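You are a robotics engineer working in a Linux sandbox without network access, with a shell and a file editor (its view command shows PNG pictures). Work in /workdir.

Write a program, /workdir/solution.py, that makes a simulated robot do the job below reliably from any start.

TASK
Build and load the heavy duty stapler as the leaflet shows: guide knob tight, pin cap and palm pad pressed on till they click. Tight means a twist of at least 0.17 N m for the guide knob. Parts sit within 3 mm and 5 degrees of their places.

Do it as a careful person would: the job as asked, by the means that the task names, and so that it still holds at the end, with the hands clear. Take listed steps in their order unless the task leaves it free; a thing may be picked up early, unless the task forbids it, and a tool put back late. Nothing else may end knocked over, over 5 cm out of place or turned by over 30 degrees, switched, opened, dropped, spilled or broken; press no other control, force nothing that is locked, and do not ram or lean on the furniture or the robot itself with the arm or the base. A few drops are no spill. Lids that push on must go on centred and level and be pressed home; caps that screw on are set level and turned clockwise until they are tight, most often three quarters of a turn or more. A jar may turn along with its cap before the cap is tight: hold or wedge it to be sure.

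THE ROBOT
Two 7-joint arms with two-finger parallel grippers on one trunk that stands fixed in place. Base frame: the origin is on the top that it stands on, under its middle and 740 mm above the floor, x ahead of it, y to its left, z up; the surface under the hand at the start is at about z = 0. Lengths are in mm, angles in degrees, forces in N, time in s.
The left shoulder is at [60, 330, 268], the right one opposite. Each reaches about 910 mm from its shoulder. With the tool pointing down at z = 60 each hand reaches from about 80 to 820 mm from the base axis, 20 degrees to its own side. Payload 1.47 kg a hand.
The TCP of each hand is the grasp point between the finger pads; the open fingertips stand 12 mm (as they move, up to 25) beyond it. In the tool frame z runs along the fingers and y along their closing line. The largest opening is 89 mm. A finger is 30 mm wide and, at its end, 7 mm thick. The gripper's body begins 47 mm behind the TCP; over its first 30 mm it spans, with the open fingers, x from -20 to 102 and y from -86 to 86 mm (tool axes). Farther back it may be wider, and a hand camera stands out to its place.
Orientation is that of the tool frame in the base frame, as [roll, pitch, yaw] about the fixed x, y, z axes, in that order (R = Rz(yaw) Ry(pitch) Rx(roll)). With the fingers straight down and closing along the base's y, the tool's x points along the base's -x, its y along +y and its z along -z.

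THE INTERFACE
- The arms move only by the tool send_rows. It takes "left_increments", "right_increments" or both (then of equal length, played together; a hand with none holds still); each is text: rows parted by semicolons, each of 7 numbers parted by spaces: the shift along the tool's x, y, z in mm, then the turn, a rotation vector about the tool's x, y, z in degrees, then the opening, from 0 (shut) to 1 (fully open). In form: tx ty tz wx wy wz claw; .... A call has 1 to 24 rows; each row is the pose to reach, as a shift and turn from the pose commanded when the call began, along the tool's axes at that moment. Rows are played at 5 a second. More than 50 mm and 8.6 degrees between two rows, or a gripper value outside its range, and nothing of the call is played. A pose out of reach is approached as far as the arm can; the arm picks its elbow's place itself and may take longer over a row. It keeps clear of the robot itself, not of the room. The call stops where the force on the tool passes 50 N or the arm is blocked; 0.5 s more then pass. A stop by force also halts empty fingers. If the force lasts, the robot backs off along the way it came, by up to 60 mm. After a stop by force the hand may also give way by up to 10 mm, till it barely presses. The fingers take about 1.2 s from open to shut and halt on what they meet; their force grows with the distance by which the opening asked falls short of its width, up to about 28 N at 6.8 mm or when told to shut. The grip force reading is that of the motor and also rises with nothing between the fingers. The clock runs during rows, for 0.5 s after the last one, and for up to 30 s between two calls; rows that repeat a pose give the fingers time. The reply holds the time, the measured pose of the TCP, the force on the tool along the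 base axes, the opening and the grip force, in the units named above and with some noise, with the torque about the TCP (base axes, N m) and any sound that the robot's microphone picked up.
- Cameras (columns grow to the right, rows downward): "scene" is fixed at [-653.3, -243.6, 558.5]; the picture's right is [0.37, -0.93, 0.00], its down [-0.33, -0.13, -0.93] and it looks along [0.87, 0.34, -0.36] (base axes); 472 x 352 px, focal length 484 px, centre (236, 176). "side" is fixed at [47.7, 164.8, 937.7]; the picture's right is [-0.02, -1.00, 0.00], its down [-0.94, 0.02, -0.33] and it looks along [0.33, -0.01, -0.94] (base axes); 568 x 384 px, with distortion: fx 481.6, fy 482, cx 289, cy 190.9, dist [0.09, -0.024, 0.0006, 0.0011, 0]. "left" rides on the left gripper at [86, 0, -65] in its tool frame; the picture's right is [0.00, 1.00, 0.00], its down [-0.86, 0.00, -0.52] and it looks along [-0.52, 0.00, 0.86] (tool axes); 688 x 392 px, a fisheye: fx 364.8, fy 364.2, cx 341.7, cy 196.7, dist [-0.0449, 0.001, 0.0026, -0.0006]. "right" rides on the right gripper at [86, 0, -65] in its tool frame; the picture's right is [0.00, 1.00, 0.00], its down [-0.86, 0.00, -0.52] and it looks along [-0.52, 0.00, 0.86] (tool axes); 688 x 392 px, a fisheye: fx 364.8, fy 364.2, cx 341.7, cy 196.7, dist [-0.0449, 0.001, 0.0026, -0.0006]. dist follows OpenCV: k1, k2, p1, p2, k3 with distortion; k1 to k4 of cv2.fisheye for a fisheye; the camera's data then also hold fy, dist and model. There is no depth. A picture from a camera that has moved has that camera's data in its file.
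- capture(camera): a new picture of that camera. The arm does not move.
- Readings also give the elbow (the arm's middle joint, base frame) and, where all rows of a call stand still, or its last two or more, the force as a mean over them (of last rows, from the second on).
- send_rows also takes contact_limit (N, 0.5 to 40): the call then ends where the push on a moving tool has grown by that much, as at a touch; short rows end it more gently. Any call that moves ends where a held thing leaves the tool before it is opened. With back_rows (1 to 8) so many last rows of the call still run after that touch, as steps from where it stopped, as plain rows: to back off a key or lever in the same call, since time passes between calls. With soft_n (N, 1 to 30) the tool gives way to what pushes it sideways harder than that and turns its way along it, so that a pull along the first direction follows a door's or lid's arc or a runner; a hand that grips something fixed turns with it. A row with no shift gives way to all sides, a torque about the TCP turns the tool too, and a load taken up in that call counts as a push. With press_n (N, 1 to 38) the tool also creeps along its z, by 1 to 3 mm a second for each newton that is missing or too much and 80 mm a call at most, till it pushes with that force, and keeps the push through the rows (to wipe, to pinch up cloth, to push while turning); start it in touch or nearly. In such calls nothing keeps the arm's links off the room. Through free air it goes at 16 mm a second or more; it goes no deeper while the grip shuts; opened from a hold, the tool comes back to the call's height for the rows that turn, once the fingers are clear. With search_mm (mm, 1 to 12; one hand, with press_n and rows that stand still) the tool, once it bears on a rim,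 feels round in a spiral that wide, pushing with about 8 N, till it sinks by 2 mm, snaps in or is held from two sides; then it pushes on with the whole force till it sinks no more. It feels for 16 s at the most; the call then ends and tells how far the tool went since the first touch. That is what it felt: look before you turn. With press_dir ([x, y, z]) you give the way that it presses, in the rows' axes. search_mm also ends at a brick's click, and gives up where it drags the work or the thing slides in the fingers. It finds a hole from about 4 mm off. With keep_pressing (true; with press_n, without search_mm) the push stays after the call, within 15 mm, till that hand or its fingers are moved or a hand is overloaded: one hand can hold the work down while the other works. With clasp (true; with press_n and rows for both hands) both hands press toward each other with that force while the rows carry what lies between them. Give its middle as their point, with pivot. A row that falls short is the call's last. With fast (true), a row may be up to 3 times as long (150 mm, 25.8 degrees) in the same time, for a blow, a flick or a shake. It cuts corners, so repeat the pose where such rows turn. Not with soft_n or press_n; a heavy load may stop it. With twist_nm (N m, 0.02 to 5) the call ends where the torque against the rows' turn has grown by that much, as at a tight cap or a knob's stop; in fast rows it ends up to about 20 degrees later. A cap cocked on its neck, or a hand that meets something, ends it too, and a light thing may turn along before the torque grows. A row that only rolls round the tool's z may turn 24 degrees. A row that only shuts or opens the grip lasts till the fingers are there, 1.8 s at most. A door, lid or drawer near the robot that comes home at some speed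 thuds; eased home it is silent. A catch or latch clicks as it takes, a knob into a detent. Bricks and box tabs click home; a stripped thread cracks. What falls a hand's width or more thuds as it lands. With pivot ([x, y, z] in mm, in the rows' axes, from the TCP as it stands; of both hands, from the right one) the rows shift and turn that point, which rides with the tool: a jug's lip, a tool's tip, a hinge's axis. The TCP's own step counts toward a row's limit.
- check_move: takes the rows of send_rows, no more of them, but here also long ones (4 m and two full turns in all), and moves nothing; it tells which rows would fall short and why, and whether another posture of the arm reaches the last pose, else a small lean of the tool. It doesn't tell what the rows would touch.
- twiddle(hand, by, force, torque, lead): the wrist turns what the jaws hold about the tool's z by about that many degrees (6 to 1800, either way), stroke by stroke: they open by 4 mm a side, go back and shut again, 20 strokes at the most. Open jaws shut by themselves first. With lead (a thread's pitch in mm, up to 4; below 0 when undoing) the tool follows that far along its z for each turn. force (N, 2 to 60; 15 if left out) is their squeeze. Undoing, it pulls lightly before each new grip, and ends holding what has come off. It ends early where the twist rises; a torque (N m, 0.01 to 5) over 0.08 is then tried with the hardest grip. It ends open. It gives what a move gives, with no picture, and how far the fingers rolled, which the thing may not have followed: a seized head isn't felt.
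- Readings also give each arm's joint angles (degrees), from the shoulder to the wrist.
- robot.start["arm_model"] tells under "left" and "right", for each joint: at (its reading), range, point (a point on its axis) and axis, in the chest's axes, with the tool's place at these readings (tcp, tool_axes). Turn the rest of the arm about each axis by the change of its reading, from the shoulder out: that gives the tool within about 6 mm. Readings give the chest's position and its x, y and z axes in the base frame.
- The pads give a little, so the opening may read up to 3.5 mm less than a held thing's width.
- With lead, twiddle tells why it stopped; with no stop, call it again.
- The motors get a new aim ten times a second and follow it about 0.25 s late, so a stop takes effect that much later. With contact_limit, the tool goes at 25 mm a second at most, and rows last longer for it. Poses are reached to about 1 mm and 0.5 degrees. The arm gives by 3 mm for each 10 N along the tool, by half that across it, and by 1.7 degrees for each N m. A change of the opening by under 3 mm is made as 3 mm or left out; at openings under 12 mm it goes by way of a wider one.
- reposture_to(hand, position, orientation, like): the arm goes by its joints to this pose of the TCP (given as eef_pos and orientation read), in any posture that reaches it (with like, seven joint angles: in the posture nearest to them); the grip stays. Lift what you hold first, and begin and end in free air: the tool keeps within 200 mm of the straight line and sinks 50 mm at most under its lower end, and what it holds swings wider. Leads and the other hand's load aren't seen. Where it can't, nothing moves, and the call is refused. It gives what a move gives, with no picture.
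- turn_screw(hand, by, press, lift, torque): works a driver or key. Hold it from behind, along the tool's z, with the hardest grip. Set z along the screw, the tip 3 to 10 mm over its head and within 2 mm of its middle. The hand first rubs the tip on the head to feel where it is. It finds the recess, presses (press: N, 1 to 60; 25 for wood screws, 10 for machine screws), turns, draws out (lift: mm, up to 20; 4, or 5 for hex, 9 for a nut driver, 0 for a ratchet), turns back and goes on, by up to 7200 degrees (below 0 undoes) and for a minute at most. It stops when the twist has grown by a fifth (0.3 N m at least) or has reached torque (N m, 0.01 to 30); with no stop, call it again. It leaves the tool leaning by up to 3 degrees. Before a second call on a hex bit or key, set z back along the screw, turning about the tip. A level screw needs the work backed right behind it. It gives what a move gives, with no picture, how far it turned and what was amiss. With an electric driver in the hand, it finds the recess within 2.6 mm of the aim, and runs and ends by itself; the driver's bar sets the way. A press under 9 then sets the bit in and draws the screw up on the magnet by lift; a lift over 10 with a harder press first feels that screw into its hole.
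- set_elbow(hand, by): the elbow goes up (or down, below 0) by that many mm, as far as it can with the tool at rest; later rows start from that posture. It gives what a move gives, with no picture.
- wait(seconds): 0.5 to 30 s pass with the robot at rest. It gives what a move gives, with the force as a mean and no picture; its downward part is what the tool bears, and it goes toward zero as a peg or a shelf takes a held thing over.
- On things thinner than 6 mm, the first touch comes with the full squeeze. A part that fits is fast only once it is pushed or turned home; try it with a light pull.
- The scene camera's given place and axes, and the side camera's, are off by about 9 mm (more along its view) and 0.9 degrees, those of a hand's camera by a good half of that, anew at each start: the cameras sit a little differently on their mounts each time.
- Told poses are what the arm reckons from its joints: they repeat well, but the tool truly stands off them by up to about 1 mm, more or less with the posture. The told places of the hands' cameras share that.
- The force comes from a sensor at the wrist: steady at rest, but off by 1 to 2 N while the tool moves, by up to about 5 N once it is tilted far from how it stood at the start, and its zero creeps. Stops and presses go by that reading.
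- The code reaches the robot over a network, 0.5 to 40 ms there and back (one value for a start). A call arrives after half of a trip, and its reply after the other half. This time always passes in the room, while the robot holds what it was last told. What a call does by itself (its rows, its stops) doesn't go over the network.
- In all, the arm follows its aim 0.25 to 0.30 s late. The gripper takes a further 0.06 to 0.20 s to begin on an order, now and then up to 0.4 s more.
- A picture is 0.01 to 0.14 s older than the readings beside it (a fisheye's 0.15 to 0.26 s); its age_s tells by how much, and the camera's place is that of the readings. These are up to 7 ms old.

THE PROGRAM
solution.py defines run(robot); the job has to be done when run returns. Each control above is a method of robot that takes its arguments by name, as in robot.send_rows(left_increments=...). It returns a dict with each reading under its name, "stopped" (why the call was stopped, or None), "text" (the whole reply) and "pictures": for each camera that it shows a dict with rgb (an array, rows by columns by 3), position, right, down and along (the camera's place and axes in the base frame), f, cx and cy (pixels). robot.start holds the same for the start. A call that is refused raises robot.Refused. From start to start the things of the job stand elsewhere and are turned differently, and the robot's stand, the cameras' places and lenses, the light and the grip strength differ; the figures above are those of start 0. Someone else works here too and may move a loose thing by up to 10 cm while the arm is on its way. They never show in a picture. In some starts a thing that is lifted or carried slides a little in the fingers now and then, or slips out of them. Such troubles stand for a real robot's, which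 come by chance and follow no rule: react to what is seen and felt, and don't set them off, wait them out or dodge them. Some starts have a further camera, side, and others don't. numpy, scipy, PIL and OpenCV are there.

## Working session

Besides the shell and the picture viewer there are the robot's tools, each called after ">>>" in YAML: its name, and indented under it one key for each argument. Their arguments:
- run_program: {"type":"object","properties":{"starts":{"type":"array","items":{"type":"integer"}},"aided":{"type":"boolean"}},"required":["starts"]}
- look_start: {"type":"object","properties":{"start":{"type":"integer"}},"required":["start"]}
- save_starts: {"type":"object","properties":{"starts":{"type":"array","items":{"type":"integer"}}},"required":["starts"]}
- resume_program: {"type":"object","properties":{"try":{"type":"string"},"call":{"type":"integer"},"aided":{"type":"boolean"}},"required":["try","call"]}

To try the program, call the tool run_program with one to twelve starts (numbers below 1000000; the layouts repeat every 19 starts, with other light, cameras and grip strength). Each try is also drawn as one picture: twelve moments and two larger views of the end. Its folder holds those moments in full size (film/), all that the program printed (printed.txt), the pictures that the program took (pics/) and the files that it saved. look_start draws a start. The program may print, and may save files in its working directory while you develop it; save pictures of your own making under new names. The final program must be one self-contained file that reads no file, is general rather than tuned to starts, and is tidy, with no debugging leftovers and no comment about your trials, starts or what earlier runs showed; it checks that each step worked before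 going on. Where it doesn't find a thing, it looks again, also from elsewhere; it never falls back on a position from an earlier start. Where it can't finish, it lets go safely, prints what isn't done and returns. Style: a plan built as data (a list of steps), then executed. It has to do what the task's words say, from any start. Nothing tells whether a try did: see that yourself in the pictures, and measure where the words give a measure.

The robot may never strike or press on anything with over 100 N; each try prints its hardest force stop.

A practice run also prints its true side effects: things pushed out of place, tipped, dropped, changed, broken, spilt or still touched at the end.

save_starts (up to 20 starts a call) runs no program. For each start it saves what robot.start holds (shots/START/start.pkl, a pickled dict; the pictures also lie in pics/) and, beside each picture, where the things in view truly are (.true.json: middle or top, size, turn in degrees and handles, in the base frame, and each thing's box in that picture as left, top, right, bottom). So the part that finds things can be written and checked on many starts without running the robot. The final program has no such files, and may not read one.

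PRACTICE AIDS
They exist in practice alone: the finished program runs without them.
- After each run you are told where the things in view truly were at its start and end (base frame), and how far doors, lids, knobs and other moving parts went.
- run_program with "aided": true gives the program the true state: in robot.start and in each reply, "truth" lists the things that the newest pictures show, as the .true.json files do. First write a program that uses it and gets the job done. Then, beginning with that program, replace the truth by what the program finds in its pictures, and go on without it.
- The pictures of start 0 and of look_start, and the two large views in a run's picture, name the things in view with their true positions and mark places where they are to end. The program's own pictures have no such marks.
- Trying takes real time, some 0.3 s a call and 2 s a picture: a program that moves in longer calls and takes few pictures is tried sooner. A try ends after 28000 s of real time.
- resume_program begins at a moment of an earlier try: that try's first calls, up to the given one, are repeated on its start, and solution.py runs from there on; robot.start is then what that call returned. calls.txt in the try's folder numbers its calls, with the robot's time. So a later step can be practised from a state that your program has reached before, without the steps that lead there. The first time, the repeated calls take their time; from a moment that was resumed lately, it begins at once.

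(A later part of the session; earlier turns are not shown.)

```bash
cd /workdir && cat src/70_job.py src/90_plan.py
```

```text
# ---------------------------------------------------------------- the work

PARKED = TO_BENCH @ shift(200, -200, 420) @ downward(180)
TIGHT, FIRM_TWIST = 0.17, 0.24
HARDEST_PRESS = 43.0
MOST_TROUBLES = 8


@dataclass(eq=False)
class Step:
    """One part's way into the stapler.

    home: its pose in the frame of the thing that it goes `on`.  way: the offsets from there that it passes, up to
    where it comes to rest under a light push.  key: its point that most needs to be in place.
    loose: how many of the parts just before it can still be knocked out of their places.
    """
    name: str
    shape: Shape
    pinches: list
    on: str
    home: np.ndarray
    way: list
    actions: list
    key: tuple = (0, 0, 0)
    loose: int = 1


class Job:
    """The hands, what they know of the scene, and the actions that the steps are made of."""

    def __init__(self, robot, plan):
        readings = dict(robot.start)
        self.hand, self.helper = Hand(robot, "left", readings), Hand(robot, "right", readings)
        self.scene = Scene(self.hand, {step.name: step.shape for step in plan})
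        self.plan, self.fastened = plan, set()
        self.grasp, self.source, self.backing = None, None, None

    def home(self, step):
        return self.scene.places[step.on] @ step.home

    def waypoints(self, step):
        """The places that the part passes, and at last its home."""
        return apply(self.scene.places[step.on], step.home[:3, 3] + np.array([*step.way, (0, 0, 0)]))

    def on_its_way(self, step, place, first):
        """Whether a part at that pose is lined up between one of its waypoints and its home."""
        points = self.waypoints(step)
        return (norm(np.linspace(points[first], points[-1], 40) - place[:3, 3], axis=1).min() < 3
                and step.shape.apart(place, self.home(step))[1] < 10)

    def held(self):
        return self.hand.pose @ inv(self.grasp.tool)

    def is_fast(self, step):
        """Whether the held part may already be screwed or clicked on."""
        return any(step.way[-1]) and self.on_its_way(step, self.held(), -2)

    def carry(self, step, place):
        load = apply(inv(self.grasp.tool), step.shape.skin[::5])
        self.hand.travel(place @ self.grasp.tool, self.scene.bodies(), load)

    def pick(self, step, grasp):
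        hand, scene = self.hand, self.scene
        tool = scene.places[step.name] @ grasp.tool
        hand.grip(grasp.opening)
        hand.travel(pose(35 * way_out(tool)) @ tool, scene.bodies())
        if scene.search(step.name, [scene.picture()]).judge(scene.places[step.name], LEVEL / 3)[0] < 0.2:
            raise Trouble("it is no longer where it was")
        hand.move(tool, contact_limit=5)
        if apart(hand.pose, tool)[0] > 2.5:
            raise Trouble("the fingers met something")
        hand.grip(0)
        if hand.width < 4 or (abs(hand.width - grasp.width) > 3 and not grasp.rough):
            raise Trouble("the fingers did not close on it")
        miss = step_between(inv(grasp.tool), inv(hand.pose) @ scene.places.pop(step.name))
        grasp.tool = inv(nudged(inv(grasp.tool), miss * (1, 0, 1, 0, 1, 0)))
        self.grasp, hand.held_width = grasp, hand.width
        self.source = self.held()
        if not self.is_fast(step):
            self.withdraw(step)

    def withdraw(self, step):
        """Draw the held part up from where it is, or back along its way."""
        hand, points = self.hand, self.waypoints(step)
        back = points[-3] - self.held()[:3, 3] if self.on_its_way(step, self.held(), -3) else np.zeros(3)
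        if not hand.move(pose(back) @ hand.pose, pose(back + 20 * Z) @ hand.pose, contact_limit=9):
            raise Trouble("it does not come free")

    def set_down(self, step, place):
        self.carry(step, shift(z=20) @ place)
        self.hand.weigh()
        self.hand.move(shift(z=-3) @ place @ self.grasp.tool, pace=2.5, contact_limit=3)
        self.let_go(step)

    def planner(self, step):
        self.scene.locate(step.name)
        return Planner(self.hand.arm, step.shape, self.scene.places[step.name], self.scene.bodies(step.name))

    def put_aside(self, step, planner, must_turn=False):
        grasp = planner.to_table(step.pinches, must_turn) or planner.to_table(planner.rough_pinches(), must_turn)
        if not grasp:
            raise Trouble("there is no room to take it")
        self.pick(step, grasp)
        self.set_down(step, grasp.goal)

    def take(self, step):
        """Pick the part up so that it can be fitted; one that lies wrong for that is first turned up on the table."""
        for turns in range(6):
            planner = self.planner(step)
            grasp = planner.best(step.pinches, self.scene.places[step.on] @ pose(step.way[-1]) @ step.home @ planner.twins)
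            if grasp:
                return self.pick(step, grasp)
            self.put_aside(step, planner, must_turn=turns > 0)
        raise Trouble("it does not stay the right way up")

    def look_at_load(self, step):
        """See how the part sits in the fingers now; tells how far it has slid."""
        view = self.scene.picture().among(self.scene.bodies())
        before = self.held()
        mark, place = find_in_fingers(step.shape, before, view)
        if mark < 0.1:
            raise Trouble("it sits askew in the fingers")
        self.grasp.tool = inv(place) @ self.hand.pose
        return apart(before, place)[0]

    def advance(self, step, goal, way, to_rest):
        """Bring the held part along `way` to the goal, feeling round for the opening if it catches.

        Gives the side offset at which it got there.
        """
        hand = self.hand

        def short():
            return (goal - self.held())[:3, 3] @ way

        def go(offset, **limits):
            tool = pose(offset) @ goal @ self.grasp.tool
            return hand.move(tool, pace=np.clip(apart(hand.pose, tool)[0] / 8, 1, 2.5), **limits)

        rings = [apply(swing(Z, way) @ turn(a * Z), r * Y) for r, n in ((1.2, 6), (2.4, 10)) for a in np.arange(n) * 360 / n]
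        offset, offsets, nearest = np.zeros(3), [], np.inf
        while True:
            if go(offset + 5 * to_rest * way, contact_limit=4) and to_rest and hand.wrench[:3] @ way > -1.5:
                raise Trouble("there is nothing for it to rest on")
            if short() > 1.8 and (nearest == np.inf or step.shape.long):
                self.look_at_load(step)
            if short() < 1.8:
                return offset
            if short() < nearest - 1.5:
                nearest, offsets = short(), [offset + ring for ring in rings]
                if not step.shape.long and press({hand: way}, 7, lambda: short() < max(1.8, nearest - 2.5)):
                    offset = (self.held() - goal)[:3, 3] + short() * way
                    continue
                press({hand: way}, 0)
            hand.move(pose((short() - nearest - 3) * way) @ hand.pose)
            if not offsets or not go(offsets[0] - (nearest + 3) * way, contact_limit=4):
                raise Trouble(f"it catches {nearest:.0f} mm short")
            offset = offsets.pop(0)

    def seat(self, step):
        """Bring the held part along its way to where it rests."""
        if self.is_fast(step):
            return self.hand.weigh()
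        points, axes, offset = self.waypoints(step)[:-1], self.grasp.goal[:3, :3], np.zeros(3)
        self.carry(step, pose(points[0], axes))
        if self.look_at_load(step) > 1:
            self.hand.move(pose(points[0], axes) @ self.grasp.tool)
        self.hand.weigh()
        for k, point in enumerate(points[1:], 1):
            offset += self.advance(step, pose(point + offset, axes), unit(point - points[k - 1]), k == len(points) - 1)

    def let_go(self, step):
        hand = self.hand
        press({hand: -Z}, 0)
        self.scene.places[step.name] = self.held()
        hand.grip(self.grasp.width + 6)
        self.grasp = None
        hand.move(pose(40 * way_out(hand.pose)) @ hand.pose, pace=10)

    def screw_tight(self, step):
        """Turn the held knob clockwise, stroke by stroke, till it takes a firm twist."""
        hand = self.hand

        def roll(degrees, pace=23, **limits):
            angles = np.linspace(0, degrees, int(abs(degrees) / pace) + 2)[1:]
            return hand.nudge(*(np.r_[0, 0, 0, a * hand.pose[:3, 2]] for a in [*angles, degrees, degrees]), **limits)

        for _ in range(30):
            press({hand: -Z}, 4)
            if not roll(np.clip(hand.joints[6] + 100, 20, 180), twist_nm=0.1):
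                twists = []
                while len(twists) < 6 or (len(twists) < 24 and 0.06 < np.mean(twists[-6:]) < FIRM_TWIST):
                    roll(2)
                    twists.append(-hand.wrench[3:] @ hand.pose[:3, 2])
                if np.mean(twists[-6:]) > TIGHT + 0.02:
                    self.fastened.add(step.name)
                    return roll(-1)
            hand.grip(self.grasp.width + 10)
            roll(-np.clip(80 - hand.joints[6], 20, 180))
            centre = self.waypoints(step)[-1] + (reach_of(self.grasp.width) + 3.5) * Z
            hand.move(pose(centre) @ downward(heading(hand.pose[:, 0])))
            hand.weigh()
            hand.grip(0)
            hand.held_width = self.grasp.width
        raise Trouble("it does not get tight")

    def back_pin(self, step):
        """Set the other hand's shut fingers against the pin's head."""
        base, helper = self.scene.places["base"], self.helper
        tool = fingertip_pose(apply(self.scene.places["hinge pin"], PIN.high * Z), -base[:3, 0], downward(325))
        self.backing = pose(14 * base[:3, 0] + 160 * Z) @ tool
        joints = helper.arm.posture(self.backing)
        if joints is None:
            raise Trouble("the right hand cannot reach the pin")
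        helper.grip(0)
        helper.reposture(self.backing, joints)
        helper.move(shift(z=-120) @ self.backing)
        helper.move(shift(z=-160) @ self.backing, contact_limit=5)
        helper.weigh()
        helper.move(pose(-6 * base[:3, 0]) @ tool, pace=2, contact_limit=3)
        if apart(helper.pose, tool)[0] > 5:
            raise Trouble("the right hand did not find the pin's head")

    def stand_back(self, step=None):
        if self.backing is not None:
            backing, self.backing = self.backing, None
            self.helper.move(pose(14 * self.scene.places["base"][:3, 0]) @ self.helper.pose, backing)
        self.helper.reposture(PARKED, self.helper.arm.posture(PARKED))

    def press_home(self, step):
        """Press on the part's top with shut fingers till it clicks."""
        hand = self.hand
        home = self.home(step)
        way, top = -home[:3, 2], self.waypoints(step)[-2] + step.shape.high[2] * home[:3, 2]
        tool = fingertip_pose(top, way, self.scene.places["base"] @ downward(180, -40 if way[2] > -0.5 else 0))
        hand.grip(0)
        hand.travel(pose(30 * Z - 12 * way) @ tool, self.scene.bodies())
        hand.move(pose(-12 * way) @ tool, contact_limit=5)
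        hand.weigh()
        hand.move(pose(4 * way) @ tool, pace=2, contact_limit=3)
        pushes = {hand: way} | ({} if self.backing is None else {self.helper: -way})
        clicked = press(pushes, HARDEST_PRESS, lambda: "heard" in hand.readings or (hand.pose - tool)[:3, 3] @ way > 12)
        if clicked and "heard" in hand.readings:
            self.fastened.add(step.name)
        press(pushes, 0)
        hand.move(pose(-12 * way) @ hand.pose, pose(40 * Z - 12 * way) @ hand.pose, pace=10)
        if step.name not in self.fastened:
            raise Trouble("it did not click")

    def measure(self, step, views):
        """Measure a part that should be at home, unless it shows better elsewhere near by; gives the mark."""
        scene = self.scene
        home = scene.places[step.name] = self.home(step)
        search = scene.search(step.name, views)
        there = max((search.judge(home, leeway) for leeway in (LEVEL, FREE)), key=mark_of)
        elsewhere = scene.examine(step.name, views)
        mark, scene.places[step.name] = elsewhere if elsewhere[0] > max(there[0] + 0.08, SURE) else there
        return mark

    def is_home(self, step):
        place, home = self.scene.places[step.name], self.home(step)
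        distance, tilt = step.shape.apart(place, home)
        return (max(distance, norm(apply(place, step.key) - apply(home, step.key))) < 2.8 and tilt < 5
                and (step.name in self.fastened or not any(step.way[-1])))

    def inspect(self, step, spots):
        """Close views of these spots of the stapler, in which the thing that the part goes on is measured."""
        scene = self.scene
        views = scene.inspect(spots)
        if step.on != "base":
            scene.places[step.on] = scene.search(step.on, views).judge(scene.places[step.on], FREE)[1]
        return views

    def check(self, step):
        """See that the part is at home."""
        spots = apply(inv(self.scene.places["base"]) @ self.home(step), step.shape.spots)
        if self.measure(step, self.inspect(step, [(spot, 180) for spot in spots])) < LIKELY or not self.is_home(step):
            raise Trouble("it is not seen in its place")
        self.scene.fitted.append(step.name)

    def uncover(self, step):
        """Take a long part off the stapler, since it hides what is under it."""
        if step.shape.long and self.scene.places.get(step.name, np.eye(4))[2, 3] > 55:
            self.put_aside(step, self.planner(step))

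    def review(self, step):
        """Look the stapler over before a step goes on: an earlier part that has left its place must be fitted anew."""
        views, k = self.inspect(step, ALL_SIDES), self.plan.index(step)
        for earlier in self.plan[max(k - step.loose, 0):k]:
            mark = self.measure(earlier, views)
            if earlier.name in self.scene.fitted and (mark < -0.05 or (mark > LIKELY and not self.is_home(earlier))):
                self.uncover(step)
                self.scene.fitted.remove(earlier.name)
                raise Trouble(f"the {earlier.name} has left its place")
        return views

    def take_stock(self, step):
        """After a trouble, find the part and see how things stand; it may be at home after all."""
        self.scene.locate(step.name)
        if not self.is_home(step):
            self.uncover(step)
        views = self.review(step)
        if apart(self.scene.places[step.name], self.home(step))[0] < 5:
            if self.measure(step, views) > LIKELY and self.is_home(step):
                self.scene.fitted.append(step.name)

    def recover(self, step):
        """Get both hands empty and clear; a held part goes back to where it was taken from."""
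        hand = self.hand
        if self.backing is not None:
            self.stand_back()
        if self.grasp and not hand.held_width and not step.shape.long and self.on_its_way(step, self.held(), 0):
            self.scene.places[step.name] = self.home(step)
        if self.grasp and hand.held_width:
            try:
                if not self.is_fast(step):
                    self.withdraw(step)
                    self.set_down(step, self.source)
            except Trouble as trouble:
                print(f"{step.name}: {trouble}")
            if self.grasp and hand.held_width:
                self.let_go(step)
        self.grasp = None
        hand.grip(max(hand.opening, hand.width + 6))
        hand.move(pose(30 * way_out(hand.pose)) @ hand.pose, pace=10)

    def steps_left(self):
        return [step for step in self.plan if step.name not in self.scene.fitted]

    def work(self):
        """Carry out the steps in their order; after a trouble, get clear, take stock and go on from there."""
        troubles, upset = [], None
        while self.steps_left():
            step = self.steps_left()[0]
            try:
                if upset:
                    self.recover(upset)
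                    if troubles.count(step) >= MOST_TROUBLES:
                        return
                    upset = None
                    self.take_stock(step)
                else:
                    for action in [*step.actions, Job.check]:
                        action(self, step)
            except Trouble as trouble:
                print(f"{step.name}: {trouble}")
                upset = upset or step
                troubles.append(step)
                if troubles.count(step) > MOST_TROUBLES + 1:
                    return


def fingertip_pose(point, way, orientation):
    """The pose, so turned, at which the shut fingers' foremost edge along `way` is at that point."""
    corners = fingers(0).corners @ orientation[:3, :3].T
    ahead = corners @ way
    return pose(point - corners[ahead > ahead.max() - 0.6].mean(0), orientation[:3, :3])


# ---------------------------------------------------------------- the plan

LAY_IN = [Job.take, Job.seat, Job.let_go]
STRIP_PINCHES = [Pinch((0, 0, 5), X, 13, (3.5,)), Pinch((0, 0, 0), Y, 45, (4, 1, -2, -4))]
STRIP_WAY = [(0, 2.5, 36), (0, 2.5, 4), (0, 0, 4), (0, 0, 0)]

PLAN = [
    Step("anvil", ANVIL, [Pinch((0, 0, 0), Y, 26, (3, 1.5, 0)), Pinch((0, 0, 0), X, 36, (3, 1.5, 0))],
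         "base", shift(0, -124, 23), [(0, 0, 22), (0, 0, 0)], LAY_IN),
    Step("paper guide", GUIDE, [Pinch((0, 0, -4), X, 80, (4, 1)), Pinch((0, 0, -2), Y, 28, (1.8,), (0, -26, 26))],
         "base", shift(0, -78, 23), [(0, 0, 30), (0, 0, 0)], LAY_IN),
    Step("guide knob", KNOB, [Pinch((0, 0, 7), X, 25.4, (9, 5, 2), (0,), lean=0), Pinch((0, 0, 7), X, 25.4, (5, 2, 0), lean=-1)],
         "base", shift(0, -78, 35), [(0, 0, 25), (0, 0, 6)],
         [Job.take, Job.seat, Job.screw_tight, Job.let_go]),
    Step("return spring", SPRING, [Pinch((0, 0, 6), X, 18, (7, 4))],
         "base", shift(0, -51, 36), [(0, 0, 30), (0, 0, 0)], LAY_IN, loose=0),
    Step("magazine", MAGAZINE,
         [Pinch((0, y, -3.5), X, 22, (6, 3, 0)) for y in (0, -35, 35, -70, 70)]
         + [Pinch((0, -128.2, 10), Y, 13.5, (9, 5), lean=-1), Pinch((0, 0, -3.5), Z, 13, (8, 4, 0, -4), lean=-1, ahead=X)],
         "base", shift(0, 0, 64), [(0, -1.5, 40), (0, -1.5, 15), (0, -1.5, 5), (0, 0, 5), (0, 0, 0)], LAY_IN,
         key=(0, 118, 4)),
    Step("front strip", STRIP, STRIP_PINCHES, "magazine", shift(0, -98.2, 3), STRIP_WAY, LAY_IN),
    Step("rear strip", STRIP, STRIP_PINCHES, "magazine", shift(0, -52.8, 3), STRIP_WAY, LAY_IN, loose=2),
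    Step("pusher", PUSHER, [Pinch((0, -21, 5), X, 13, (3.5,)), Pinch((0, 0, -4.5), Y, 72, (4, 1, -2))],
         "magazine", shift(0, 6.2, 3.5), [(0, 2.5, 34), (0, 2.5, 14), (0, 0, 14), (0, 0, 0)], LAY_IN, loose=3),
    Step("lever", LEVER,
         [Pinch((0, y, 7 - 0.1 * y), X, 33, (8, 5, 2)) for y in (0, -40, 40, -75)]
         + [Pinch((0, -27, -12), Y, 12, (14, 8, 0), lean=-1), Pinch((0, 120, -20), Y, 35, (14, 8, 0), lean=-1)],
         "base", shift(0, -2.5, 89), [(0, 0, 42), (0, 0, 11), (0, 0, 0)], [Job.review, *LAY_IN],
         key=(0, 120.5, -21), loose=4),
    Step("hinge pin", PIN, [Pinch((0, 0, 28.5), X, 18.6, (8, 5), (12,), lean=20, ahead=Y),
                            Pinch((0, 0, 2), X, 6.8, (3, 1.5), lean=-1)],
         "base", pose(HINGE + 1.6 * X) @ turn(90 * Y), [(68, 0, 30), (68, 0, 0), (0, 0, 0)], LAY_IN),
    Step("pin cap", CAP, [Pinch((0, 0, 2), X, 20, (5,), (10, -10, 0), lean=90),
                          Pinch((0, 0, 0), X, 20, (4, 1), lean=-1)],
         "base", pose(HINGE - 31.5 * X) @ turn(-90 * Y), [(-22, 0, 25), (-22, 0, 0), (-1.8, 0, 0)],
         [Job.take, Job.back_pin, Job.seat, Job.let_go, Job.press_home, Job.stand_back]),
    Step("palm pad", PAD, [Pinch((0, 0, -2.5), X, 38, (3, 1.5))],
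         "lever", shift(0, -117, 32.5), [(0, 0, 24), (0, 0, 2)], [Job.review, *LAY_IN, Job.press_home], loose=0),
]


def run(robot):
    job = Job(robot, PLAN)
    job.stand_back()
    job.work()
    left = ", ".join(step.name for step in job.steps_left())
    print(f"Not done: {left}" if left else "The stapler is built and loaded.")
```

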